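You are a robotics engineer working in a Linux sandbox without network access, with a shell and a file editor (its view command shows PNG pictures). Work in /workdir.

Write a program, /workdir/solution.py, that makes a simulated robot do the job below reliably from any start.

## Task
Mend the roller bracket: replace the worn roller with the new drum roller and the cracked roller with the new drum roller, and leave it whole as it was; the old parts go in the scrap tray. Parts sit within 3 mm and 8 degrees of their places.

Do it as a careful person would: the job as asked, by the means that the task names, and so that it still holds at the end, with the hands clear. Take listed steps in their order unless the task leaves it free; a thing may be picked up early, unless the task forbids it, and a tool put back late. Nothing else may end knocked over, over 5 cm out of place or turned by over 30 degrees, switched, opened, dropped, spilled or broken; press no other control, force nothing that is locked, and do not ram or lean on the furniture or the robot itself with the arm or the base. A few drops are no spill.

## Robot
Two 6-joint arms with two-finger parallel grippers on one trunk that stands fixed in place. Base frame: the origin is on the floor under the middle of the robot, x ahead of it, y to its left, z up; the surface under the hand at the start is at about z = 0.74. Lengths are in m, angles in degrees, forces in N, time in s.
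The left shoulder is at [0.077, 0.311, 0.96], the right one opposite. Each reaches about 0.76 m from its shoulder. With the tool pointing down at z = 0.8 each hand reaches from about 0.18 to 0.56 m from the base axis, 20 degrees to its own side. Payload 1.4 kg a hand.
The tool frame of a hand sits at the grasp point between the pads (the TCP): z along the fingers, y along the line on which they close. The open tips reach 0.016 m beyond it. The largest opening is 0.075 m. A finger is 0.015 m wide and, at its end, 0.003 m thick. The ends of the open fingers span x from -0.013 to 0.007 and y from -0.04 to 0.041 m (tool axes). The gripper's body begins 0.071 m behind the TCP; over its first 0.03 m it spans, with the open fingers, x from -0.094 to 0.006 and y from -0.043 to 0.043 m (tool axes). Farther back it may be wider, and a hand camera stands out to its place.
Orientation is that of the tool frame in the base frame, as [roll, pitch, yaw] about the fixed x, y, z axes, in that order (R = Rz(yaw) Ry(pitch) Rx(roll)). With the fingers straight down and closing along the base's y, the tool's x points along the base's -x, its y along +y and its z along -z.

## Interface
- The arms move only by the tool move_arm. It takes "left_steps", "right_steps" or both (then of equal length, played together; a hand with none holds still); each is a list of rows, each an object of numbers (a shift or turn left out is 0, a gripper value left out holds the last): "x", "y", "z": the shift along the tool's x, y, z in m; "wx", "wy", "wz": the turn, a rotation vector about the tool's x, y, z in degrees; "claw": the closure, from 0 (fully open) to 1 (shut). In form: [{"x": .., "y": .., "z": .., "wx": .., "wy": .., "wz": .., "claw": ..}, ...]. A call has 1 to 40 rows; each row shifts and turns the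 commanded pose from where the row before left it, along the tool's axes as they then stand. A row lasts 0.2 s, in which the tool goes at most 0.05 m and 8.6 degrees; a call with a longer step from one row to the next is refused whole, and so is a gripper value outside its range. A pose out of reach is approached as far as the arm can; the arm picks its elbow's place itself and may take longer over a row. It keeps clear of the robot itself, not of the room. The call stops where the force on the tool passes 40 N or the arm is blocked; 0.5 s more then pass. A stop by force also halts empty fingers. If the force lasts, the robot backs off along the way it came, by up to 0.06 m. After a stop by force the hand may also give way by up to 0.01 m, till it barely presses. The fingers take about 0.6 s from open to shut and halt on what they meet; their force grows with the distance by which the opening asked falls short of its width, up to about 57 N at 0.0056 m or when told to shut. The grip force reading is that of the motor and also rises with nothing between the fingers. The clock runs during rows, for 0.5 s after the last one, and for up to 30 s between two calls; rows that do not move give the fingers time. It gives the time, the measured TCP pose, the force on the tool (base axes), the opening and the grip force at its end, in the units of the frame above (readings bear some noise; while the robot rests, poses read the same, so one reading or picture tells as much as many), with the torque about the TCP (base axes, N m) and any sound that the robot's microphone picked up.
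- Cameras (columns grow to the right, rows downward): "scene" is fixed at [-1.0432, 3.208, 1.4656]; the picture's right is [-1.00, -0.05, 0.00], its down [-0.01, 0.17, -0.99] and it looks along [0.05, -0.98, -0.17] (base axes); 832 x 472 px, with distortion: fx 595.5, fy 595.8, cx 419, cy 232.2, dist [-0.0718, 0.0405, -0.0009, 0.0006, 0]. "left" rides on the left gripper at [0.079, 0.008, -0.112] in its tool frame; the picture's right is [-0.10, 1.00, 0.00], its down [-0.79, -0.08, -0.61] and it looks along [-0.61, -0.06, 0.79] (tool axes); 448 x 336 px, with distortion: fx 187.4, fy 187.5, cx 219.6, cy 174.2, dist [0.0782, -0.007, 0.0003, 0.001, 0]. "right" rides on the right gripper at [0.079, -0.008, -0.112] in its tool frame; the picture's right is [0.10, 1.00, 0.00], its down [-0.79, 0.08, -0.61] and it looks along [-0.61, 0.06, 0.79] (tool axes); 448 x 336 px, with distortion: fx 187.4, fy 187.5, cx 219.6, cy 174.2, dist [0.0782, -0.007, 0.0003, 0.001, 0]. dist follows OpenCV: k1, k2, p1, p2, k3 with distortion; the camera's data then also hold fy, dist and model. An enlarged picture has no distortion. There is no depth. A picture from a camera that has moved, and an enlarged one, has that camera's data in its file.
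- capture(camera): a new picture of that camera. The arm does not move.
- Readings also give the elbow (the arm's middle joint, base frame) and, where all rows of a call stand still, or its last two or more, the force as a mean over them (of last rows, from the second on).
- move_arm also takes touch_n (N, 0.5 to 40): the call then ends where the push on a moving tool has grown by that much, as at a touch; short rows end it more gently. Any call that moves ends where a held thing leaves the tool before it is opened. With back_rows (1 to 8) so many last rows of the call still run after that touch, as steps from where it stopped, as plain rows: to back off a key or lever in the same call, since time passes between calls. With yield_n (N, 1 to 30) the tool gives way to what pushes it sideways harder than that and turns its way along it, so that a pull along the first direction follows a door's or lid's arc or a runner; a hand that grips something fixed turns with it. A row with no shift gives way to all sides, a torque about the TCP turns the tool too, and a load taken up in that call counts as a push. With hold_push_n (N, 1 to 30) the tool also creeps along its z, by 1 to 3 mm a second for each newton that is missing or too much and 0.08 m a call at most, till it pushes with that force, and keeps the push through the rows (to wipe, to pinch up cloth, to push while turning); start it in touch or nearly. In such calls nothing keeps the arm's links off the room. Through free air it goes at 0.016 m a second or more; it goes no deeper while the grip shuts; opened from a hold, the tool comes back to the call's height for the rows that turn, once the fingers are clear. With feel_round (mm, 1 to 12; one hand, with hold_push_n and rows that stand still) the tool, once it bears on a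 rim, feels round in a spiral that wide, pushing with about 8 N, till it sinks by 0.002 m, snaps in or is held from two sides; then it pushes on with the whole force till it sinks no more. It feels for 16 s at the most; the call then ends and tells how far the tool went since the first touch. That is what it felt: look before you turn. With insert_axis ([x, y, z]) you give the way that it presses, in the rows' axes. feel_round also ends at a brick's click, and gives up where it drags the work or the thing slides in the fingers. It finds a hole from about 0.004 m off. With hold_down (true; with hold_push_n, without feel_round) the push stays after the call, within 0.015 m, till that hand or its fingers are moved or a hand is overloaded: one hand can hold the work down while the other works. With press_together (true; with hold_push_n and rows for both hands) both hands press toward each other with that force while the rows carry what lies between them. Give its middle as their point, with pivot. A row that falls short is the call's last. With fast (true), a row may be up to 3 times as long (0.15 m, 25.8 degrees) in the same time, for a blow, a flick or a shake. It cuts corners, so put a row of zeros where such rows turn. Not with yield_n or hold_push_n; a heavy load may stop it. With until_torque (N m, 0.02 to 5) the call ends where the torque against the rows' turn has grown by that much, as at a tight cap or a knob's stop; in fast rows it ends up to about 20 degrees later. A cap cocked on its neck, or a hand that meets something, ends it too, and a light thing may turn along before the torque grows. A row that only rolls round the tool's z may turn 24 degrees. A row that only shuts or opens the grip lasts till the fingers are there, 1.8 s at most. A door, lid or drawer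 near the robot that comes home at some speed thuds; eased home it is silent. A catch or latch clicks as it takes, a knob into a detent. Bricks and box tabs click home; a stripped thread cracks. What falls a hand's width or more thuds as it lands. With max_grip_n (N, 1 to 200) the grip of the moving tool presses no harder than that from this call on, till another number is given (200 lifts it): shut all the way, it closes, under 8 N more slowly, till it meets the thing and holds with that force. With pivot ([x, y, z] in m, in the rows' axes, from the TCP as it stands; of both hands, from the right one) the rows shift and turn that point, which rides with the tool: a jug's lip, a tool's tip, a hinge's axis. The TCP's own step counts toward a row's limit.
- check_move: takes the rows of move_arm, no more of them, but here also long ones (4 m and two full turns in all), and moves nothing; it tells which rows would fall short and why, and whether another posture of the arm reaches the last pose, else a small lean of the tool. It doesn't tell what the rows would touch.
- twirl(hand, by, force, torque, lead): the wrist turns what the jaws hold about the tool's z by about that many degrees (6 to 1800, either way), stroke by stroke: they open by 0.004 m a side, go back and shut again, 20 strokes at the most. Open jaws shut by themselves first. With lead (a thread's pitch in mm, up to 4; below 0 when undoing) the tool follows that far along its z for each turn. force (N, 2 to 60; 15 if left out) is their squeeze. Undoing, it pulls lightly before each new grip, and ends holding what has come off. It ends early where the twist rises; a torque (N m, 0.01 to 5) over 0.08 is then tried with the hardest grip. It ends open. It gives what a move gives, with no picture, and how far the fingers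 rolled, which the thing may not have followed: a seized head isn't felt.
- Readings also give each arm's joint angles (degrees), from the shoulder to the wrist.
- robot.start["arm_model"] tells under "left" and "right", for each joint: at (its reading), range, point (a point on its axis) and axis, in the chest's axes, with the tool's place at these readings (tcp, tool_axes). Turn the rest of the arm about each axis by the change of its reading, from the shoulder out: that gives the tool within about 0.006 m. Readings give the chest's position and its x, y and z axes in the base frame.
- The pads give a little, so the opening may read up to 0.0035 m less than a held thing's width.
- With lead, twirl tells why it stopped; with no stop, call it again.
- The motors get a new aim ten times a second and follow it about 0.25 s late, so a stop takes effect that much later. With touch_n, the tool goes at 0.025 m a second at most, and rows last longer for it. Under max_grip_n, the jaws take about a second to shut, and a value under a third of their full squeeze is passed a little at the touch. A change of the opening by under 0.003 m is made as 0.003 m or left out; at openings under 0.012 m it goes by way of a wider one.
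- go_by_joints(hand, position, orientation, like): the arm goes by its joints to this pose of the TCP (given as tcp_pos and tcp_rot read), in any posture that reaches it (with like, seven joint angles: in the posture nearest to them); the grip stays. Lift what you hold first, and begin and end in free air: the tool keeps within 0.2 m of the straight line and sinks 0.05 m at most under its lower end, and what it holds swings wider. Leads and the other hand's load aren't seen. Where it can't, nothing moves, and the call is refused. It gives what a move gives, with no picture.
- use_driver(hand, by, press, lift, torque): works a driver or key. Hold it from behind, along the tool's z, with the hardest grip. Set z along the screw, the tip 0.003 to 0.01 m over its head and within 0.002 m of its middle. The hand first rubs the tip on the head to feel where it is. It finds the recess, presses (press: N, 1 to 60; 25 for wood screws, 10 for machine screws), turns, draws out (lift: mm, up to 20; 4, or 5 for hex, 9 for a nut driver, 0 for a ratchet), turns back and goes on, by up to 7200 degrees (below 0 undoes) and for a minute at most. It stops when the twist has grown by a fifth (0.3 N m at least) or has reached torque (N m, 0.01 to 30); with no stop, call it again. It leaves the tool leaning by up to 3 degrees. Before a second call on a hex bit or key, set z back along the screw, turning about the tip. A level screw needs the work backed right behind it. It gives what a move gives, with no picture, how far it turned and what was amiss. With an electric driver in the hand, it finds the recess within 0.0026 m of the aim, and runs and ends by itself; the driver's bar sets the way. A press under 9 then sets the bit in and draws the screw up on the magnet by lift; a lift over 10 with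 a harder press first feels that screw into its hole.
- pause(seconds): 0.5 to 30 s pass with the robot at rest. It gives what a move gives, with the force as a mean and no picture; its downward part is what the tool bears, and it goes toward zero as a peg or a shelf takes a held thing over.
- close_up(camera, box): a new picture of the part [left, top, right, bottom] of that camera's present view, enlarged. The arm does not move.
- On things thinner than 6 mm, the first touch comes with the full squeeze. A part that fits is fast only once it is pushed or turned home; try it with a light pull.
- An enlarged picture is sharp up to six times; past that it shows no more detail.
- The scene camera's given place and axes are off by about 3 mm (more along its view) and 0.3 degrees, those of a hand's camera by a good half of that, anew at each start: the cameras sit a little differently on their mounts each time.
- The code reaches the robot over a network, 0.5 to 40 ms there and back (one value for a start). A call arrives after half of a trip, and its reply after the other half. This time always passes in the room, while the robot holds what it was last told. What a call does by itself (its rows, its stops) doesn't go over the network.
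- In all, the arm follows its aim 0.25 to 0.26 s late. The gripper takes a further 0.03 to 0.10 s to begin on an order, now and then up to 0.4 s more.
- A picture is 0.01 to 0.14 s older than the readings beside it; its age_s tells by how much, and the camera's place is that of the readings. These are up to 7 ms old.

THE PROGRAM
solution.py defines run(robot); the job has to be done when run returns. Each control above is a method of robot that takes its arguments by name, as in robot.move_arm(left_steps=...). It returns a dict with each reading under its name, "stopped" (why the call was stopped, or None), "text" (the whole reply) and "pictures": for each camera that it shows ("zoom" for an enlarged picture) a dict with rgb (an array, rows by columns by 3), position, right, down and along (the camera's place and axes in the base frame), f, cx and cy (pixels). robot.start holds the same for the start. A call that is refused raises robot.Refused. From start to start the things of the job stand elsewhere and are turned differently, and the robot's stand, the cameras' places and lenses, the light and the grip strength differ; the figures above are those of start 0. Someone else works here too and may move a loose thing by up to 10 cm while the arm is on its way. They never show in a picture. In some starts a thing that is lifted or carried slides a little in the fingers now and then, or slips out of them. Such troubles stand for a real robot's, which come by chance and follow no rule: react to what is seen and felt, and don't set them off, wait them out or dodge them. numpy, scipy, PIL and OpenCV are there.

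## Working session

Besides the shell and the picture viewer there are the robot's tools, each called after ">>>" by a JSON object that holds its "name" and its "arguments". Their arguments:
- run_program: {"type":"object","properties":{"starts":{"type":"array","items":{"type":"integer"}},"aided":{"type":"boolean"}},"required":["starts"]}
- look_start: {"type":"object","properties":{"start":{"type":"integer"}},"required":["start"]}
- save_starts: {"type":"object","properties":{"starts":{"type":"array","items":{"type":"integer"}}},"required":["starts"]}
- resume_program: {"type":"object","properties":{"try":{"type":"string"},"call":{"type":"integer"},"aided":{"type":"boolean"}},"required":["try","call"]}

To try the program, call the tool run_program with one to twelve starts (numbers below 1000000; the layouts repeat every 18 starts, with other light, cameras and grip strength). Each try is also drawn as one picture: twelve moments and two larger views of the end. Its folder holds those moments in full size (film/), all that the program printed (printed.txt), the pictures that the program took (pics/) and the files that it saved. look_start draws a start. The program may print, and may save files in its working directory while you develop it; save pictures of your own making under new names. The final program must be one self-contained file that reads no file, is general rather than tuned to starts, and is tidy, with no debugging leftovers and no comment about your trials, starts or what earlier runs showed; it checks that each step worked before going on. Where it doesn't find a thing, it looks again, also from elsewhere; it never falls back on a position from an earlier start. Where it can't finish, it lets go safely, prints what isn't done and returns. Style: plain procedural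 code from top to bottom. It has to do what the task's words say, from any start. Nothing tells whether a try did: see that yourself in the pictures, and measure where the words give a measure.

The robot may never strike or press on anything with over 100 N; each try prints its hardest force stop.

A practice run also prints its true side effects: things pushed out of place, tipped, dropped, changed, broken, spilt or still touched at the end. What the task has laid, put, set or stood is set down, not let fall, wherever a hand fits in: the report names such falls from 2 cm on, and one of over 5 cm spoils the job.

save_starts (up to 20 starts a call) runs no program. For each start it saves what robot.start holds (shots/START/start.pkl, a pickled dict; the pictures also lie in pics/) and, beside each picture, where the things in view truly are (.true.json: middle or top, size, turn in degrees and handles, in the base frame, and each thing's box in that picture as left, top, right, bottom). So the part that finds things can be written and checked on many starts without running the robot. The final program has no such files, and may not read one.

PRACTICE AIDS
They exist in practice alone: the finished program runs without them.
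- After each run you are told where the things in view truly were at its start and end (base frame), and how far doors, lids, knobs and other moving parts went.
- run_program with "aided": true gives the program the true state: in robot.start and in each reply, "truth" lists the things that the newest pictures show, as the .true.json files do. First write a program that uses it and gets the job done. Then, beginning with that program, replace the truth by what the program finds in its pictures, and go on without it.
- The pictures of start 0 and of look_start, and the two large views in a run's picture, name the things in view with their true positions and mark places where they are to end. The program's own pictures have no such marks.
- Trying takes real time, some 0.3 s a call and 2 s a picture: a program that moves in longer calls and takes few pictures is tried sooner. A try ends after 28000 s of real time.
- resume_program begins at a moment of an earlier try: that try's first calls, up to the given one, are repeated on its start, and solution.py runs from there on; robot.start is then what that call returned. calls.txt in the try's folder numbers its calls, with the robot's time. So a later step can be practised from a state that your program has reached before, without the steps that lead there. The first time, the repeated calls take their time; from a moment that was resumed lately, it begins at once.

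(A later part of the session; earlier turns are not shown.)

```bash
cd /workdir && cat src/s3*.py src/s4*.py; cat dev/debug.py dev/xdrop.py
```

```text
# ------------------------------------------------------------------------------------ shapes
# A shape has edges (points with their direction), barrels (upright cylinders, whose outline
# depends on the eye) and solids (convex bodies that hide edges).

def circle(radius, z, count=40):
    angle = np.arange(count) * 2 * np.pi / count
    cos, sin, zero = np.cos(angle), np.sin(angle), np.zeros(count)
    return np.column_stack([radius * cos * MM, radius * sin * MM, zero + z * MM, -sin, cos, zero])


def line(start, end, count):
    start, way = np.array(start, float), np.subtract(end, start)
    part = (np.arange(count)[:, None] + 0.5) / count
    return np.hstack([(start + way * part) * MM, np.tile(way / norm(way), (count, 1))])


def solid(points):
    return np.unique(ConvexHull(points).equations.round(6), axis=0)


def drum(*profile):
    return solid(np.vstack([circle(radius, z, 16)[:, :3] for radius, z in profile]))


def barrel(radius, low, high):
    return np.array([0, 0, low, 0, 0, high, radius]) * MM


def make_shape(edges, barrels=(), solids=()):
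    return dict(edges=np.vstack(edges), barrels=list(barrels), solids=list(solids))


def placed(shape, pose):
    edges = shape["edges"]
    return make_shape([np.hstack([apply(pose, edges[:, :3]), edges[:, 3:] @ pose[:3, :3].T])],
                      [np.r_[apply(pose, b[:3]), apply(pose, b[3:6]), b[6]] for b in shape["barrels"]],
                      [planes @ inv(pose) for planes in shape["solids"]])


def joined(shapes):
    return make_shape([shape["edges"] for shape in shapes],
                      [b for shape in shapes for b in shape["barrels"]],
                      [s for shape in shapes for s in shape["solids"]])


def hidden(points, eye, solids, margin):
    """Which points have a solid, grown by margin, between them and the eye."""
    out = np.zeros(len(points), bool)
    for planes in solids:
        here = points @ planes[:, :3].T + planes[:, 3] - margin
        there = planes[:, :3] @ eye + planes[:, 3] - margin
        part = here / np.where(np.abs(here - there) < 1e-12, 1e-12, here - there)
        enter = np.where((here > 0) & (there <= 0), part, 0).max(1)
        leave = np.where((here <= 0) & (there > 0), part, 1).min(1)
        out |= (enter < leave) & ~((here > 0) & (there > 0)).any(1)
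    return out


def outline(shape, eye):
    """All edges of a shape as they lie for an eye in the shape's frame."""
    edges = [shape["edges"]]
    for tube in shape["barrels"]:
        low, high, radius = tube[:3], tube[3:6], tube[6]
        axis = (high - low) / norm(high - low)
        toward = eye - low - axis * ((eye - low) @ axis)
        cos = min(1, radius / norm(toward))
        toward /= norm(toward)
        for side in (1, -1):
            out = radius * (cos * toward + side * np.sqrt(1 - cos * cos) * np.cross(axis, toward))
            edges.append(line((low + out) / MM, (high + out) / MM, 4 + int(norm(high - low) / 0.004)))
    return np.vstack(edges)


# ------------------------------------------------------------------------------------ pictures

SEEN = 0.37     # the agreement from which a fit counts as a sighting


def camera_frame(picture):
    axes = np.array([picture["right"], picture["down"], picture["along"]]).T
    return frame(Rotation.from_matrix(axes).as_matrix(), picture["position"])


def project(view, points):
    local = (np.asarray(points) - view["frame"][:3, 3]) @ view["frame"][:3, :3]
    depth = np.maximum(local[..., 2], 1e-3)
    x, y = local[..., 0] / depth, local[..., 1] / depth
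    if "dist" in view:
        k1, k2, p1, p2, _ = view["dist"]
        r2 = np.minimum(x * x + y * y, 4)
        k = 1 + k1 * r2 + k2 * r2 * r2
        x, y = (x * k + 2 * p1 * x * y + p2 * (r2 + 2 * x * x),
                y * k + p1 * (r2 + 2 * y * y) + 2 * p2 * x * y)
    return np.stack([view["cx"] + view["f"] * x, view["cy"] + view.get("fy", view["f"]) * y], -1)


def make_view(picture):
    """A picture with its tone (brightness, warmth, purpleness) and its edge tensor."""
    view = dict(picture)
    red, green, blue = cv2.split(np.log(cv2.GaussianBlur(view["rgb"].astype(np.float32), (0, 0), 0.9) + 15))
    view["tone"] = cv2.merge([(red + green + blue) / 3, 1.5 * cv2.GaussianBlur(red - blue, (0, 0), 0.6),
                              cv2.GaussianBlur(red + blue - 2 * green, (0, 0), 0.6)])
    dx = cv2.Sobel(view["tone"], cv2.CV_32F, 1, 0) / 8
    dy = cv2.Sobel(view["tone"], cv2.CV_32F, 0, 1) / 8
    view["tensor"] = cv2.merge([(dx * dx).sum(2), (dx * dy).sum(2), (dy * dy).sum(2)])
    grain = np.sqrt(np.percentile(view["tensor"][..., 0] + view["tensor"][..., 2], 40))
    view["knee"] = 3 * grain + 0.004
    view["maps"] = {}
    return view


def aim_view(hand, view):
    """Place a view's camera, and the gripper that blocks it, by what is known of the hand."""
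    view["tool"] = frame(hand["tilt"] @ view["read"][:3, :3], view["read"][:3, 3] + hand["shift"])
    view["frame"] = view["tool"] @ frame(place=-hand["mount"]) @ inv(view["read"]) @ camera_frame(view)
    view["gripper"] = [apply(view["tool"], corners) for corners in gripper_corners(view["width"])]
    view["screens"] = [solid(corners) for corners in view["gripper"]]
    return view


def take_view(hand, centre=None, radius=None):
    """A new picture from the hand: whole, or enlarged about a ball at centre."""
    camera = hand["camera"]
    if centre is None:
        picture = ask(hand, "capture", camera=hand["name"])["pictures"][hand["name"]]
    else:
        camera["frame"] = where(hand) @ frame(place=-hand["mount"]) @ camera["in_tool"]
        size = np.array(camera["rgb"].shape[1::-1])
        rim = project(camera, centre + radius * circle(1000, 0, 8)[:, :3] @ camera["frame"][:3, :3].T)
        half = np.minimum(max(np.ptp(rim, axis=0).max() / 2, 38), size / 2 - 1)
        middle = np.clip((rim.min(0) + rim.max(0)) / 2, half, size - half)
        box = [int(edge) for edge in (*(middle - half), *(middle + half))]
        picture = ask(hand, "close_up", camera=hand["name"], box=box)["pictures"]["zoom"]
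    view = make_view(picture)
    view.update(read=hand["pose"], width=hand["width"])
    return aim_view(hand, view)


def open_pixels(view):
    """Where the gripper does not block the picture."""
    mask = np.ones(view["rgb"].shape[:2], np.uint8)
    for corners in view["gripper"]:
        corners = np.vstack([corners, *((corners + corner) / 2 for corner in corners)])
        cv2.fillConvexPoly(mask, cv2.convexHull(project(view, corners).astype(np.int32)), 0)
    reach = 2 * int(view["f"] / 45) + 1
    return cv2.erode(mask, np.ones((reach, reach)))


def seen_edges(view, shape, pose, screens):
    """The shape's edge points that show in the view, with their pixels and their normals."""
    eye = apply(inv(pose), view["frame"][:3, 3])
    edges = outline(shape, eye)
    points = apply(pose, edges[:, :3])
    pixels = project(view, points)
    shown = np.all((pixels > 3) & (pixels < np.array(view["rgb"].shape[1::-1]) - 4), axis=1)
    shown[shown] = ~hidden(edges[shown, :3], eye, shape["solids"], -0.0003)
    shown[shown] = ~hidden(points[shown], view["frame"][:3, 3], screens, 0.0012)
    points, pixels = points[shown], pixels[shown]
    along = project(view, points + edges[shown, 3:] @ pose[:3, :3].T * 1e-4) - pixels
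    return points, pixels, along[:, ::-1] * [-1, 1] / (norm(along, axis=1)[:, None] + 1e-12)


def edge_strength(view, tensor, nx, ny):
    """How surely (0 to 1) there is an edge with this normal, and its raw contrast."""
    across = tensor[..., 0] * nx * nx + 2 * tensor[..., 1] * nx * ny + tensor[..., 2] * ny * ny
    clear = np.maximum(3 * across - 2 * (tensor[..., 0] + tensor[..., 2]), 0)
    return clear / (clear + view["knee"] ** 2), np.sqrt(np.maximum(across, 0))


def ridges(view, pixels, normals, reach):
    """Offsets and sureness of the picture's edges along each normal."""
    offsets = np.arange(-reach - 1, reach + 2)
    spots = (pixels[:, None] + normals[:, None] * offsets[None, :, None]).astype(np.float32)
    tensor = cv2.remap(view["tensor"], spots[..., 0], spots[..., 1], cv2.INTER_LINEAR)
    sure, raw = edge_strength(view, tensor, normals[:, :1], normals[:, 1:])
    before, here, after = raw[:, :-2], raw[:, 1:-1], raw[:, 2:]
    peak = (here >= before) & (here > after)
    fine = np.where(peak, 0.5 * (after - before) / np.maximum(2 * here - before - after, 1e-9), 0)
    return offsets[1:-1] + fine, peak * sure[:, 1:-1]


def agreement(view, shape, pose, screens):
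    """The share of the shape's visible edges that the picture bears out; less if only few show."""
    _, pixels, normals = seen_edges(view, shape, pose, screens)
    if len(pixels) < 15:
        return 0.0
    offsets, sure = ridges(view, pixels, normals, 3)
    return float((sure * np.exp(-0.5 * (offsets / 1.2) ** 2)).max(1).sum() / max(len(pixels), 55))


def fit(view, shape, pose, prior, leeway, screens, sigmas=(4, 2.5, 1.7, 1.2)):
    """Draw a pose to the picture's edges.  leeway is its likely error about the prior, along
    (mm) and about (degrees) the prior's own axes.  Gives the pose and its agreement."""
    own = np.kron(np.eye(2), prior[:3, :3].T)
    stiff = own / np.r_[np.multiply(leeway[:3], MM), np.radians(leeway[3:])][:, None]
    for sigma in sigmas:
        points, pixels, normals = seen_edges(view, shape, pose, screens)
        if len(points) < 15:
            return pose, 0.0
        offsets, sure = ridges(view, pixels, normals, int(3 * sigma + 3))
        slope = np.column_stack([((project(view, points + axis * 1e-5) - pixels) * normals).sum(1) / 1e-5
                                 for axis in np.eye(3)])
        jacobian = np.hstack([slope, np.cross(points - pose[:3, 3], slope)])
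        local = apply(inv(pose), points)
        for _ in range(6):
            moved = ((project(view, apply(pose, local)) - pixels) * normals).sum(1)
            pull = sure * np.exp(-0.5 * ((offsets - moved[:, None]) / sigma) ** 2)
            total = pull.sum(1)
            error = (pull * offsets).sum(1) / (total + 1e-9) - moved
            weight = total / (total + 0.25) / (2 * sigma * sigma)
            pose = advanced(pose, np.linalg.solve(
                jacobian.T @ (jacobian * weight[:, None]) + stiff.T @ stiff,
                jacobian.T @ (weight * error) + stiff.T @ stiff @ gap(prior, pose)))
    return pose, agreement(view, shape, pose, screens)


def edge_maps(view, blur):
    """For twelve directions, how much more edge there is near each pixel than around it."""
    if blur not in view["maps"]:
        maps = []
        for angle in np.arange(12) * np.pi / 12:
            sure = edge_strength(view, view["tensor"], np.cos(angle), np.sin(angle))[0]
            near = cv2.dilate(sure.astype(np.float32), np.ones((blur, blur)))
            near = cv2.GaussianBlur(near, (0, 0), 0.4 * blur)
            maps.append(near - 0.6 * cv2.GaussianBlur(near, (0, 0), 3 * blur))
        view["maps"][blur] = np.array(maps)
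    return view["maps"][blur]


def sweep(view, shape, starts, reach, blur, keep, masked=True):
    """The likeliest poses when each start is slid up to reach across its own x-y plane."""
    maps = edge_maps(view, blur) * (open_pixels(view) if masked else 1)
    maps = np.pad(maps, ((0, 0), (1, 1), (1, 1)))
    found = []
    for start in starts:
        points, _, normals = seen_edges(view, shape, start, ())
        if len(points) < 15:
            continue
        total = len(outline(shape, apply(inv(start), view["frame"][:3, 3])))
        share = min(1, len(points) / (0.45 * total))
        every = len(points) // 160 + 1
        points, normals = points[::every], normals[::every]
        pitch = 0.6 * blur * norm(points.mean(0) - view["frame"][:3, 3]) / view["f"]
        ticks = np.linspace(-reach, reach, 2 * int(reach / pitch) + 3)
        shifts = np.stack(np.meshgrid(ticks, ticks), -1) @ start[:3, :2].T
        pixels = np.rint(project(view, points + shifts[:, :, None]) + 1).astype(int)
        pixels = np.clip(pixels, 0, np.array(maps.shape[:0:-1]) - 1)
        direction = np.rint(np.arctan2(normals[:, 1], normals[:, 0]) * 12 / np.pi).astype(int) % 12
        score = maps[direction, pixels[..., 1], pixels[..., 0]].mean(2) * share
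        peaks = score == cv2.dilate(score, np.ones((5, 5)))
        for index in np.argsort(-score[peaks])[:keep]:
            found.append((score[peaks][index], frame(place=shifts[peaks][index]) @ start))
    best = []
    for _, pose in sorted(found, key=lambda entry: -entry[0]):
        if len(best) < keep and all(norm(gap(pose, other) * [1, 1, 1, 0, 0, 0.03]) > 0.004 for other in best):
            best.append(pose)
    return best


# ------------------------------------------------------------------------------------ models
# Parts have their origin in the middle of their underside.  The bracket has its origin on the
# table under its middle, x along it and y towards its flange.

SHAFTS = ((-125, 15), (125, 15))
IDLER = (0, -15)
SHAFT_TOP = 74
PLATE = 0.005
SEATS = {"roller": 21, "spacer": 55, "clip": 63}


def gripper_corners(width):
    """The corners of the convex pieces of the gripper, in the tool frame."""
    pieces = [[(x, y, z) for x in (-94, 8) for y in (-46, 46) for z in (-71, -104)],
              [(x, y, z) for x in (-75, 8) for y in (-46, 46) for z in (-62, -71)]]
    tip, knee, base = (4, -9.7, 2.4, 16), (4, -27.6, 7.3, -11.3), (7, -61, 24, -62)
    for side in (1, -1):
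        for levels in ((tip, knee), (knee, base)):
            pieces.append([(x, side * (width / MM / 2 + y), z) for near, far, thick, z in levels
                           for x in (near, far) for y in (0, thick)])
    return [np.array(piece) * MM for piece in pieces]


def finger_shape(width):
    edges = []
    for side in (1, -1):
        def at(x, y, z):
            return x, side * (width / MM / 2 + 0.17 + y), z
        edges += [line(at(4, 0.5, 16), at(4, 1.9, 16), 4), line(at(4, 2.4, 16), at(4, 7.3, -11.3), 12),
                  line(at(4, 7.3, -11.3), at(6, 17.5, -40), 12), line(at(4, 0, 16), at(-9.7, 0, 16), 6),
                  line(at(-9.7, 0, 16), at(-46.5, 0, -40), 20)]
    return make_shape(edges)


def roller_shape():
    edges = [circle(29, 9), circle(29, 25), circle(27.1, 27), circle(21.5, 27),
             circle(11, 34, 28), circle(6.25, 33, 20)]
    return make_shape(edges, [barrel(29, 9, 25), barrel(11, 27, 33)],
                      [drum((27, 7), (29, 9), (29, 25), (27, 27)), drum((11, 0), (11, 31))])


def spacer_shape():
    edges = [circle(12.5, 0.45, 36), circle(12.5, 6.6, 36), circle(7.4, 7, 20), circle(6.4, 6, 20)]
    return make_shape(edges, [barrel(12.5, 0.5, 6.5)], [drum((12.5, 0), (12.5, 5.5))])


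def clip_shape():
    corners = [apply(upright(yaw=yaw), corner) for yaw in (0, 120, 240)
               for corner in ((2, 17.1, 0), (-2, 17.1, 0), (-8.02, 4.63, 0))]
    top = UP * 8.42
    edges = [circle(5.7, 8.42, 16), circle(4.8, 7.75, 16)]
    for index, (start, end) in enumerate(zip(corners, corners[1:] + corners[:1])):
        count = 9 if index % 3 else 3
        edges += [line(start, end, count), line(start + top, end + top, count)]
        if index % 3 < 2:
            edges.append(line(start + UP, start + top - UP, 3))
    return make_shape(edges, [], [solid(np.vstack([corners, corners + top]) * [0.96, 0.96, 0.8] * MM)])


def frame_shape():
    """What never leaves the bracket: plate, flange, shafts, washers and the idler's stack."""
    edges = [line((60, -61.7, 5), (-60, -61.7, 5), 24), line((170, 62.8, 22), (-170, 62.8, 22), 64),
             line((170, 59.6, 5), (-170, 59.6, 5), 32)]
    for side in (1, -1):
        edges += [line((side * 169.7, 59.6, 5), (side * 169.7, -28, 5), 20),
                  line((side * 159, -39.2, 5), (side * 60, -61.7, 5), 22),
                  line((side * 169.7, 59.6, 5), (side * 169.7, 59.6, 22), 3)]
    shaft = make_shape([circle(2.65, SHAFT_TOP, 12), circle(13, 21, 24)],
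                       [barrel(5.9, 22, 60), barrel(4.2, 63, 72)],
                       [drum((5.9, 21), (5.9, 61)), drum((4.2, 61), (4.2, 72)), drum((13, 18), (13, 21))])
    idler = make_shape([circle(25, 26.9), circle(25, 49.6)], [],
                       [drum((25, 48.6), (25, 49.6)), drum((20, 26.9), (20, 49.6))])
    shapes = [make_shape(edges), placed(idler, seat(IDLER, 0)),
              placed(SHAPES["spacer"], seat(IDLER, SEATS["spacer"])),
              placed(SHAPES["clip"], seat(IDLER, SEATS["clip"]))]
    return joined(shapes + [placed(shaft, seat(spot, 0)) for spot in (*SHAFTS, IDLER)])


def seat(spot, height):
    return frame(place=np.array([*spot, height]) * MM)


SHAPES = {"roller": roller_shape(), "spacer": spacer_shape(), "clip": clip_shape()}
FRAME = frame_shape()



import pickle,time,sys
np.set_printoptions(suppress=True,precision=1,linewidth=200)
DBG=dict(n=0,calls=0,t0=time.time(),robot=None)
class Counted:
    def __init__(s,r): s.r=r; s.start=r.start; s.Refused=r.Refused
    def __getattr__(s,k):
        f=getattr(s.r,k)
        def g(*a,**kw):
            DBG['calls']+=1; r=f(*a,**kw)
            if k=='move_arm' and 't' in DBG:
                n=len(kw.get('left_steps') or kw['right_steps'])
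                if r['time']-DBG['t']<n*0.2+0.4: print('    !! SHORT CALL',DBG['calls'],n,round(r['time']-DBG['t'],2),r['stopped'],[x for x in r if not x.startswith(('left_','right_','chest'))])
            if 'time' in r: DBG['t']=r['time']
            if 'truth' in r: DBG['truth']=r['truth']
            return r
        return g
def overlay(v,items,screens,sc=1.5):
    im=cv2.resize(v['rgb'],None,fx=sc,fy=sc,interpolation=cv2.INTER_CUBIC)
    im=(255*(im/255.)**0.8).astype(np.uint8)
    for (sh,T),col in zip(items,[(0,255,0),(255,0,255)]):
        _,uv,n=seen_edges(v,sh,T,screens)
        for u in uv: cv2.circle(im,tuple(np.round(((u+0.5)*sc-0.5)*8).astype(int)),6,col,-1,cv2.LINE_AA,3)
    return im
def slim(v): return {k:x for k,x in v.items() if k not in('tone','tensor','maps','im')}
_take_view=take_view
def take_view(hand,*a,**k):
    v=_take_view(hand,*a,**k); v['n']=DBG['calls']; DBG['view']=v; return v
_best_fit=best_fit
def best_fit(view,shape,starts,leeway,screens,*a):
    pose,score=_best_fit(view,shape,starts,leeway,screens,*a)
    who=sys._getframe(1).f_code.co_name
    if pose is not None and who.startswith(('see_','search_')):
        e=gap(pose,starts[0]); k=len(seen_edges(view,shape,pose,screens)[0]); who=who.replace('see_','')
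        print(f"    v{view['n']} {who} {score:.2f}/{k} d={e[:3]*1000} r={np.degrees(e[3:])}")
        cv2.imwrite(f"v{view['n']:03d}_{who}.jpg",overlay(view,[(shape,pose)],screens)[...,::-1])
        pickle.dump(dict(view=slim(view),shape=shape,starts=starts,pose=pose,leeway=leeway,screens=screens,truth=DBG.get('truth')),open(f"v{view['n']:03d}_{who}.pkl",'wb'))
    return pose,score
_fit=fit
def fit(view,shape,pose,*a):
    p,s=_fit(view,shape,pose,*a)
    if sys._getframe(1).f_code.co_name=='shows_on_shaft': print(f"    v{view['n']} onshaft {s:.2f} d={gap(p,pose)[:3]*1000} r={np.degrees(gap(p,pose)[3:])}")
    return p,s
_read=read
def read(hand,reply):
    _read(hand,reply)
    odd=[l for l in reply['text'].split('\n') if l and not l.startswith(('left_','right_','chest','time','stops so far')) and 'allow a turn' not in l]
    if odd and DBG['calls']>0 and hand['name']=='left': print('    !!',DBG['calls'],[o[:220] for o in odd],reply.get('heard'))
_glide=glide
def glide(hand,goals,*a,**k):
    _glide(hand,goals,*a,**k); e=gap(where(hand),goals[-1])
    print(f"  {DBG['calls']} {hand['name'][0]} {'PUSH' if k.get('pushes') else 'glide'} {apply(goals[-1],TIP)*1000} e={e[:3]*1000} r={np.degrees(norm(e[3:])):.1f} F={np.array(hand['reply'][hand['name']+'_wrist_force'])}")
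_settle=settle
def settle(hand,goal,within,point=TIP,*a,**k):
    n=DBG['calls']; e0=apply(where(hand),point)-apply(goal,point); ok=_settle(hand,goal,within,point,*a,**k)
    if DBG['calls']>n: print(f"  {DBG['calls']} {hand['name'][0]} settle {DBG['calls']-n} {e0*1000} -> {(apply(where(hand),point)-apply(goal,point))*1000} r={np.degrees(gap(where(hand),goal)[3:])} {ok}")
    return ok
_jaws=jaws
def jaws(hand,opening,*a,**k):
    p=where(hand); _jaws(hand,opening,*a,**k)
    print(f"  {DBG['calls']} {hand['name'][0]} jaws {opening*1000:.0f} -> {hand['width']*1000:.1f} moved={gap(where(hand),p)[:3]*1000}"+(f" z={(held_pose(hand)[2,3]-TABLE)*1000:.1f}" if hand['held'] else ''))
_bear=bear
def bear(hand,joints,forces,*a,**k):
    p=forward(hand,joints)[0]; _bear(hand,joints,forces,*a,**k); e=gap(hand['pose'],p); r=hand['reply']
    F=lambda n:np.array(r.get(n+'_mean force',r[n+'_wrist_force']))
    print(f"  {DBG['calls']} {hand['name'][0]} bear {forces[-1]:.0f} d={e[:3]*1000} L={F('left')} R={F('right')} w={hand['width']*1000:.1f}")
def save_state(world,tag):
    H={h['name']:h for h in world['hands']}; keep={n:(h['robot'],h['reply']) for n,h in H.items()}
    for h in H.values(): h['robot']=None; h['reply']={k:v for k,v in h['reply'].items() if k!='pictures'}
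    pickle.dump((world,tag),open(f"state{DBG['calls']:03d}.pkl",'wb'))
    for n,h in H.items(): h['robot'],h['reply']=keep[n]
def load_state(robot,path):
    world,tag=pickle.load(open(path,'rb')); robot=Counted(robot); DBG['calls']=int(path[-7:-4])
    if isinstance(world['hands'],dict): world['hands']=list(world['hands'].values())
    for h,o in zip(world['hands'],world['hands'][::-1]): h['robot']=robot; h['other']=o; h.setdefault('lead',LONGEST_LEAD)
    return world,tag
def traced(name):
    f=globals()[name]
    def g(world,part,*a):
        idx=[p is part for p in world['parts']].index(True)
        print('#',name,part['name'],*a,'call',DBG['calls'],'real',round(time.time()-DBG['t0']),'cpu',round(time.process_time())); save_state(world,(name,idx,*a))
        return f(world,part,*a)
    globals()[name]=g
for _n in('advance','recover'): traced(_n)
_plan_route=plan_route
def plan_route(world,part,target):
    h,g,r=_plan_route(world,part,target); print('  route',h['name'],'relay' if r else '','lean',round(np.degrees(np.arccos(-g[2,2])))); return h,g,r
_see_tray=see_tray
def see_tray(world,hand):
    o=world['tray']; d=_see_tray(world,hand); t=world['tray']; print('    tray',t[:2,3]*1000,round(yaw_of(t)),'was',o[:2,3]*1000,round(yaw_of(o)))
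    v=DBG['view']; c=[(105,75,28),(-105,75,28),(-105,-75,28),(105,-75,28)]; sc=screens_in(world,hand,v)
    cv2.imwrite(f"v{v['n']:03d}_tray.jpg",overlay(v,[(make_shape([line(c[i-1],c[i],30) for i in range(4)]),t)],sc)[...,::-1])
    pickle.dump(dict(view=slim(v),old=o,pose=t,screens=sc),open(f"v{v['n']:03d}_tray.pkl",'wb')); return d
_shows_washer=shows_washer
def shows_washer(world,hand,shaft):
    ok=_shows_washer(world,hand,shaft); print('  washer',ok,DBG.get('tones')); return ok
_tone_on=tone_on
def tone_on(*a,**k):
    t=_tone_on(*a,**k); DBG['tones']=(DBG.get('tones',[])+[np.round(t.astype(float),2).tolist()])[-2:]; return t
_see_shaft=see_shaft
def see_shaft(world,hand,home,reach):
    o,s=_see_shaft(world,hand,home,reach); t=o-s*(o[:2]@s[:2])/(s[:2]@s[:2]); tip=o+s*(SHAFT_TOP*MM-home[2,3]-o[2])/s[2]
    true=[(x['centre'],x['tilt']) for x in DBG.get('truth',[]) if x['name'].endswith(hand['held']['kind']) and norm(x['centre'][:2]-held_pose(hand)[:2,3])<0.04]
    print('    offset',o*1000,'axis',t*1000,'tip',tip*1000,'true',true,'W' if sys._getframe(1).f_code.co_name=='work_down' else '')
    return o,s
_run=run
def run(robot):
    _run(Counted(robot)); print((' '*2600+'\n')+'calls',DBG['calls'],'real',round(time.time()-DBG['t0']))
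def snap(hand,name,centre=None,radius=None):
    v=take_view(hand,centre,radius); cv2.imwrite(name+'.png',v['rgb'][...,::-1]); pickle.dump(slim(v),open(name+'.pkl','wb'))
    print('  snap',name,'t',hand['reply']['time'],[(t['name'][:6],t['centre'],t['yaw'],t['tilt']) for t in DBG.get('truth',[]) if t['name'].startswith(('thrust','worn','crack'))]); return v
import random
DROP=dict(n=0,rng=None)
_travel=travel
def travel(world,hand,goal):
    if DROP['rng'] is None: DROP['rng']=random.Random(int(hand['robot'].start['pictures']['left']['rgb'].sum()))
    R=DROP['rng']; who=sys._getframe(1).f_code.co_name
    if hand['held'] is None or DROP['n']>=4 or R.random()>0.3 or who not in('set_down','scrap','fit_on'): return _travel(world,hand,goal)
    DROP['n']+=1; g=globals(); keep=g['glide']
    def cut(hand,goals,*a,**k):
        P=[where(hand)]+list(goals); L=np.array([norm(gap(b,a)[:3]) for a,b in zip(P,P[1:])]); s=R.random()*L.sum(); i=int((np.cumsum(L)<s).sum())
        keep(hand,P[1:i+1]+[advanced(P[i],gap(P[i+1],P[i])*(s-L[:i].sum())/L[i])])
    g['glide']=cut
    try: _travel(world,hand,goal)
    finally: g['glide']=keep
    p=held_pose(hand)[:3,3]; part=hand['held']
    _jaws(hand,hand['width']+0.008); _jaws(hand,0); take_view(hand)
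    print('DROP',part['name'],p*1000,'on bracket',apply(inv(world['bracket']),p)*1000,'->',[(x['name'],x['centre'],x['tilt']) for x in DBG.get('truth',[]) if x['name'].endswith(part['kind']) and norm(x['centre'][:2]-p[:2])<0.11])
    raise Trouble('dropped')
```

```bash
cd /workdir && for s in 54 51 57 58 61 47; do echo == $s; grep -n -E "DROP|Trying|Not done|Trouble" runs/033_start$s/printed.txt | cut -c1-170; done
```

```text
== 54
50:DROP clip [464.5 182.3 825.9] on bracket [-128.4  -50.5   85.9] -> [('roller clip', [0.469, 0.179, 0.749], 0)]
51:Trying again: dropped.
137:DROP worn roller [450.  116.2 844.6] on bracket [-61.4 -41.1 104.6] -> [('worn roller', [0.444, 0.126, 0.762], 0)]
138:Trying again: dropped.
167:DROP worn roller [381.4  74.4 800.4] on bracket [ -4.9 -93.9  60.4] -> [('worn roller', [0.372, 0.082, 0.757], 0)]
168:Trying again: dropped.
271:DROP spacer [457.1 149.4 817.4] on bracket [-93.9 -46.7  77.4] -> [('brass spacer', [0.448, 0.156, 0.748], 0), ('brass spacer', [0.453, 0.052, 0.798], 0)]
272:Trying again: dropped.
== 51
108:DROP worn roller [ 446.2 -239.9  811.7] on bracket [268.1   2.7  71.7] -> [('worn roller', [0.441, -0.242, 0.761], 0)]
109:Trying again: dropped.
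184:DROP spacer [463.4 158.7 827.2] on bracket [-137.2   59.1   87.2] -> [('brass spacer', [0.44, 0.154, 0.748], 180)]
185:Trying again: dropped.
322:DROP cracked roller [ 427.4 -247.   836.1] on bracket [271.  -10.3  96.1] -> [('worn roller', [0.441, -0.242, 0.761], 0), ('cracked roller', [0.457, -0.302, 0.772], 8
323:Trying again: dropped.
384:Trying again: the cracked roller was not found.
445:Trying again: the cracked roller was not found.
507:Trying again: the cracked roller was not found.
567:Trying again: the cracked roller was not found.
629:Trying again: the cracked roller was not found.
691:Trying again: the cracked roller was not found.
752:Trying again: the cracked roller was not found.
813:Trying again: the cracked roller was not found.
875:Trying again: the cracked roller was not found.
876:Not done: replacing the cracked roller, because the cracked roller could not be brought to its place.
== 57
51:DROP clip [358.1 141.9 902.8] on bracket [-126.    17.3  162.8] -> [('roller clip', [0.355, 0.143, 0.808], 0)]
52:Trying again: dropped.
259:DROP clip [411.  169.9 850.9] on bracket [-125.5   79.9  110.9] -> [('roller clip', [0.434, 0.146, 0.744], 180)]
260:Trying again: dropped.
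291:DROP clip [408.4 142.1 851.8] on bracket [-99.6  63.5 111.8] -> [('roller clip', [0.399, 0.145, 0.766], 180)]
292:Trying again: dropped.
310:Trying again: the clip or its place is out of reach.
328:Trying again: the clip or its place is out of reach.
346:Trying again: the clip or its place is out of reach.
364:Trying again: the clip or its place is out of reach.
382:Trying again: the clip or its place is out of reach.
400:Trying again: the clip or its place is out of reach.
418:Trying again: the clip or its place is out of reach.
436:Trying again: the clip or its place is out of reach.
437:Not done: replacing the worn roller and the cracked roller, because the clip could not be brought to its place.
== 58
125:DROP worn roller [ 470.3 -149.5  801.4] on bracket [ 154.7 -201.7   61.4] -> [('worn roller', [0.467, -0.149, 0.757], 0)]
126:Trying again: dropped.
223:DROP spacer [342.2 279.3 772.8] on bracket [-218.7   45.7   32.8] -> [('brass spacer', [0.333, 0.281, 0.743], 0)]
224:Trying again: dropped.
391:DROP cracked roller [ 528.  -241.7  780.6] on bracket [ 258.9 -229.    40.6] -> [('worn roller', [0.62, -0.251, 0.761], 0), ('cracked roller', [0.529, -0.241, 0.761],
392:Trying again: dropped.
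423:DROP new roller [594.2  99.5 832.2] on bracket [89.6 74.5 92.2] -> [('drum roller', [0.597, 0.116, 0.763], 30)]
424:Trying again: dropped.
485:Trying again: the new roller was not found.
545:Trying again: the new roller was not found.
606:Trying again: the new roller was not found.
666:Trying again: the new roller was not found.
726:Trying again: the new roller was not found.
786:Trying again: the new roller was not found.
847:Trying again: the new roller was not found.
907:Trying again: the new roller was not found.
967:Trying again: the new roller was not found.
968:Not done: replacing the cracked roller, because the new roller could not be brought to its place.
== 61
229:DROP clip [433.6 159.8 849.4] on bracket [-129.3  -83.7  109.4] -> [('roller clip', [0.443, 0.165, 0.744], 180)]
230:Trying again: dropped.
261:DROP clip [481.6 157.8 845.9] on bracket [-132.7  -35.1  105.9] -> [('roller clip', [0.477, 0.159, 0.749], 180)]
262:Trying again: dropped.
407:DROP spacer [524.1 -96.6 830.8] on bracket [125.6  13.5  90.8] -> [('brass spacer', [0.521, -0.097, 0.798], 0)]
408:Trying again: dropped.
460:DROP cracked roller [ 471.5 -185.2  842.8] on bracket [217.5 -36.1 102.8] -> [('worn roller', [0.535, -0.263, 0.761], 0), ('cracked roller', [0.472, -0.113, 0.762], 1
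461:Trying again: dropped.
== 47
48:DROP clip [338.3 317.7 766.2] on bracket [-223.6  -50.3   26.2] -> [('roller clip', [0.339, 0.307, 0.744], 0)]
49:Trying again: dropped.
128:Trying again: the roller did not come off without its washer.
415:DROP cracked roller [ 404.9 -168.8  844.7] on bracket [262.4  87.1 104.7] -> [('cracked roller', [0.427, -0.246, 0.761], 180)]
416:Trying again: dropped.
```

```bash
cd /workdir && sed -n 268,300p runs/033_start54/printed.txt | cut -c1-200; ls runs/033_start54 | tr '\n' ' ' | cut -c1-2500; echo; grep -h "onshaft" runs/03[0-3]_*/printed.txt | awk '{print $3}' | sort -n | tr '\n' ' '
```

```text
  275 l glide [377.9 140.2 762.1] e=[0.3 0.4 1.1] r=0.2 F=[-1.2  0.1 -4.4]
    v276 held 0.88/78 d=[-0.6  0.2 -0.2] r=[-0.5 -1.   0. ]
  277 l glide [451.8 151.3 820. ] e=[0.9 0.6 0.5] r=0.3 F=[-6.4  2.4  0. ]
DROP spacer [457.1 149.4 817.4] on bracket [-93.9 -46.7  77.4] -> [('brass spacer', [0.448, 0.156, 0.748], 0), ('brass spacer', [0.453, 0.052, 0.798], 0)]
Trying again: dropped.
# recover spacer False call 280 real 1214 cpu 77
  281 r jaws 95 -> 74.6 moved=[ 0.2  0.2 -0.4]
  283 l jaws 20 -> 20.0 moved=[-0.1 -0.3  0.1]
  284 l glide [451.6 151.  843.6] e=[0.6 0.2 0.3] r=0.1 F=[-1.  -0.4 -2.4]
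  286 l glide [280. 470. 970.] e=[-0.7 -0.1  0. ] r=0.6 F=[-3.9 -2.8 -3.2]
  287 l glide [456.  148.8 940. ] e=[-1.2 -0.9 -2.5] r=0.3 F=[-7.9  4.4 -3.6]
    v288 search_bracket 0.50/1025 d=[-1.4 -1.4 -1. ] r=[-0.5  0.3  0.1]
    v289 bracket 0.58/349 d=[1.1 0.2 0.3] r=[ 0.4 -0.2 -0.1]
    v289 onshaft 0.40 d=[ 0.8 -0.7 -0.5] r=[-0.2  1.   0. ]
# advance clip 0 call 289 real 1240 cpu 80
  route left  lean 20
  290 l jaws 46 -> 46.0 moved=[0.6 0.3 2.3]
  291 l glide [424.3 202.9 784. ] e=[ 0.3  0.4 -1. ] r=0.4 F=[ 1.8 -1.9  2.1]
    v292 loose 0.74/136 d=[ 0.5  0.4 -6.3] r=[-0.2 -0.   0.3]
  293 l glide [424.7 203.3 757. ] e=[ 0.9 -0.7 -0.1] r=0.5 F=[ 0.4 -0.1  3.2]
    v294 loose 0.73/135 d=[-0.7 -1.3 -1.6] r=[-0.2 -0.3 -0.1]
  295 l glide [424.  202.  741.5] e=[-0.7 -0.1 -0.3] r=0.5 F=[-0.5  0.1  5.2]
    v296 loose 0.71/137 d=[ 0.2 -0.3 -0.4] r=[-0.3 -0.6  0.3]
  297 l jaws 0 -> 25.4 moved=[1.1 0.5 1.2]
  298 l glide [424.4 202.4 760.8] e=[ 0.3  0.8 -0.9] r=0.3 F=[-0.8 -0.1 -3.7]
    v299 held 0.65/103 d=[-0.9 -0.  -0.1] r=[-0.6 -0.9  0.4]
  300 l glide [519.3 157.  844.2] e=[ 1.3 -0.4 -7.6] r=0.4 F=[-2.3  0.6  1.2]
    v301 bracket 0.58/446 d=[0.3 3.5 1.4] r=[-0.8 -0.1 -0.6]
    v302 held 0.60/103 d=[ 0.5  0.2 -0.2] r=[ 0.1 -0.3  0. ]
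    v303 bracket 0.58/321 d=[0.5 0.2 0. ] r=[0.3 0.1 0.2]
    offset [-0.1 -4.6 31.3] axis [ 0.4 -4.6 30.8] tip [24.2 -2.3 11. ] true [([0.521, 0.157, 0.839], 1)] 
  304 l glide [520.8 161.4 822. ] e=[ 1.3 -1.6  1.3] r=0.3 F=[ 1.1 -1.2  3. ]
    v305 held 0.55/103 d=[ 0.3  0.1 -0.1] r=[ 0.2 -0.5 -0.3]
calls.txt film film.png pics printed.txt solution.py state022.pkl state059.pkl state077.pkl state102.pkl state122.pkl state143.pkl state160.pkl state174.pkl state192.pkl state221.pkl state261.pkl state280.pkl state289.pkl state339.pkl state380.pkl state400.pkl state428.pkl state464.pkl state493.pkl v011_search_bracket.jpg v011_search_bracket.pkl v021_search_bracket.jpg v021_search_bracket.pkl v025_bracket.jpg v025_bracket.pkl v027_bracket.jpg v027_bracket.pkl v029_bracket.jpg v029_bracket.pkl v034_bracket.jpg v034_bracket.pkl v036_bracket.jpg v036_bracket.pkl v039_bracket.jpg v039_bracket.pkl v055_held.jpg v055_held.pkl v067_search_bracket.jpg v067_search_bracket.pkl v068_bracket.jpg v068_bracket.pkl v069_search_part.jpg v069_search_part.pkl v070_search_part.jpg v070_search_part.pkl v072_search_part.jpg v072_search_part.pkl v073_search_part.jpg v073_search_part.pkl v074_search_part.jpg v074_search_part.pkl v075_search_part.jpg v075_search_part.pkl v076_search_part.jpg v076_search_part.pkl v077_search_part.jpg v077_search_part.pkl v080_loose.jpg v080_loose.pkl v082_loose.jpg v082_loose.pkl v088_loose.jpg v088_loose.pkl v093_held.jpg v093_held.pkl v095_held.jpg v095_held.pkl v102_loose.jpg v102_loose.pkl v105_bracket.jpg v105_bracket.pkl v107_bracket.jpg v107_bracket.pkl v109_bracket.jpg v109_bracket.pkl v113_held.jpg v113_held.pkl v115_held.jpg v115_held.pkl v122_loose.jpg v122_loose.pkl v125_bracket.jpg v125_bracket.pkl v127_bracket.jpg v127_bracket.pkl v129_bracket.jpg v129_bracket.pkl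 v132_bracket.jpg v132_bracket.pkl v137_bracket.jpg v137_bracket.pkl v139_held.jpg v139_held.pkl v150_search_bracket.jpg v150_search_bracket.pkl v151_bracket.jpg v151_bracket.pkl v152_search_part.jpg v152_search_part.pkl v153_search_part.jpg v153_search_part.pkl v155_search_part.jpg v155_search_part.pkl v156_search_part.jpg v156_search_part.pkl v157_search_part.jpg v157_search_part.pkl v158_search_part.jpg v158_search_part.pkl v159_search_part.jpg v159_search_part.pkl v160_search_part.jpg v160_search_part.pkl v163_loose.jpg v163_loose.pkl v165_loose.jpg v165_loose.pkl v167_loose.jpg v167_loose.pkl v170_held.jpg v170_held.pkl v182_search_bracket.jpg v182_search_bracket.pkl v183_bracket.jpg v183_bracket.pkl v184_search_part.jpg v184_search_part.pkl v185_search_part.jpg v185_search_part.pkl v187_search_part.jpg v187_search_part.pkl v188_search_part.jpg v188_search_part.pkl v189_search_part.jpg v189_search_part.pkl v190_search_part.jpg v190_search_part.pkl v191_search_part.jpg v

0.00 0.06 0.08 0.08 0.09 0.09 0.10 0.13 0.16 0.19 0.22 0.23 0.23 0.23 0.24 0.24 0.24 0.25 0.25 0.25 0.26 0.26 0.27 0.28 0.28 0.28 0.29 0.33 0.39 0.40 0.43 0.59 0.59 0.60 0.60 0.60 0.60 0.61 0.61 0.61 0.61 0.62 0.62 0.62 0.63 0.63 0.63 0.63 0.63 0.63 0.64 0.64 0.64 0.64 0.64 0.64 0.64 0.65 0.65 0.65 0.65 0.65 0.65 0.65 0.65 0.66 0.66 0.66 0.66 0.66 0.66 0.66 0.67 0.67 0.67 0.67 0.67 0.67 0.68 0.68 0.68 0.68 0.68 0.68 0.68 0.68 0.68 0.69 0.69 0.69 0.69 0.70 0.70 0.70 0.70 0.70 0.70 0.71 0.71 0.71 0.71 0.71 0.71 0.71 0.72 0.72 0.73 0.73 0.73 0.73 0.74 0.74 0.74 0.74 0.74 0.74 0.74 0.74 0.75 0.75 0.75 0.76 0.76 0.76 0.76 0.76 0.77 0.77 0.77 0.78 0.78 0.78 0.78 0.78 0.78 0.79 0.79 0.79 0.79 0.79 0.79 0.80 0.82 0.82 0.83 0.84 
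```

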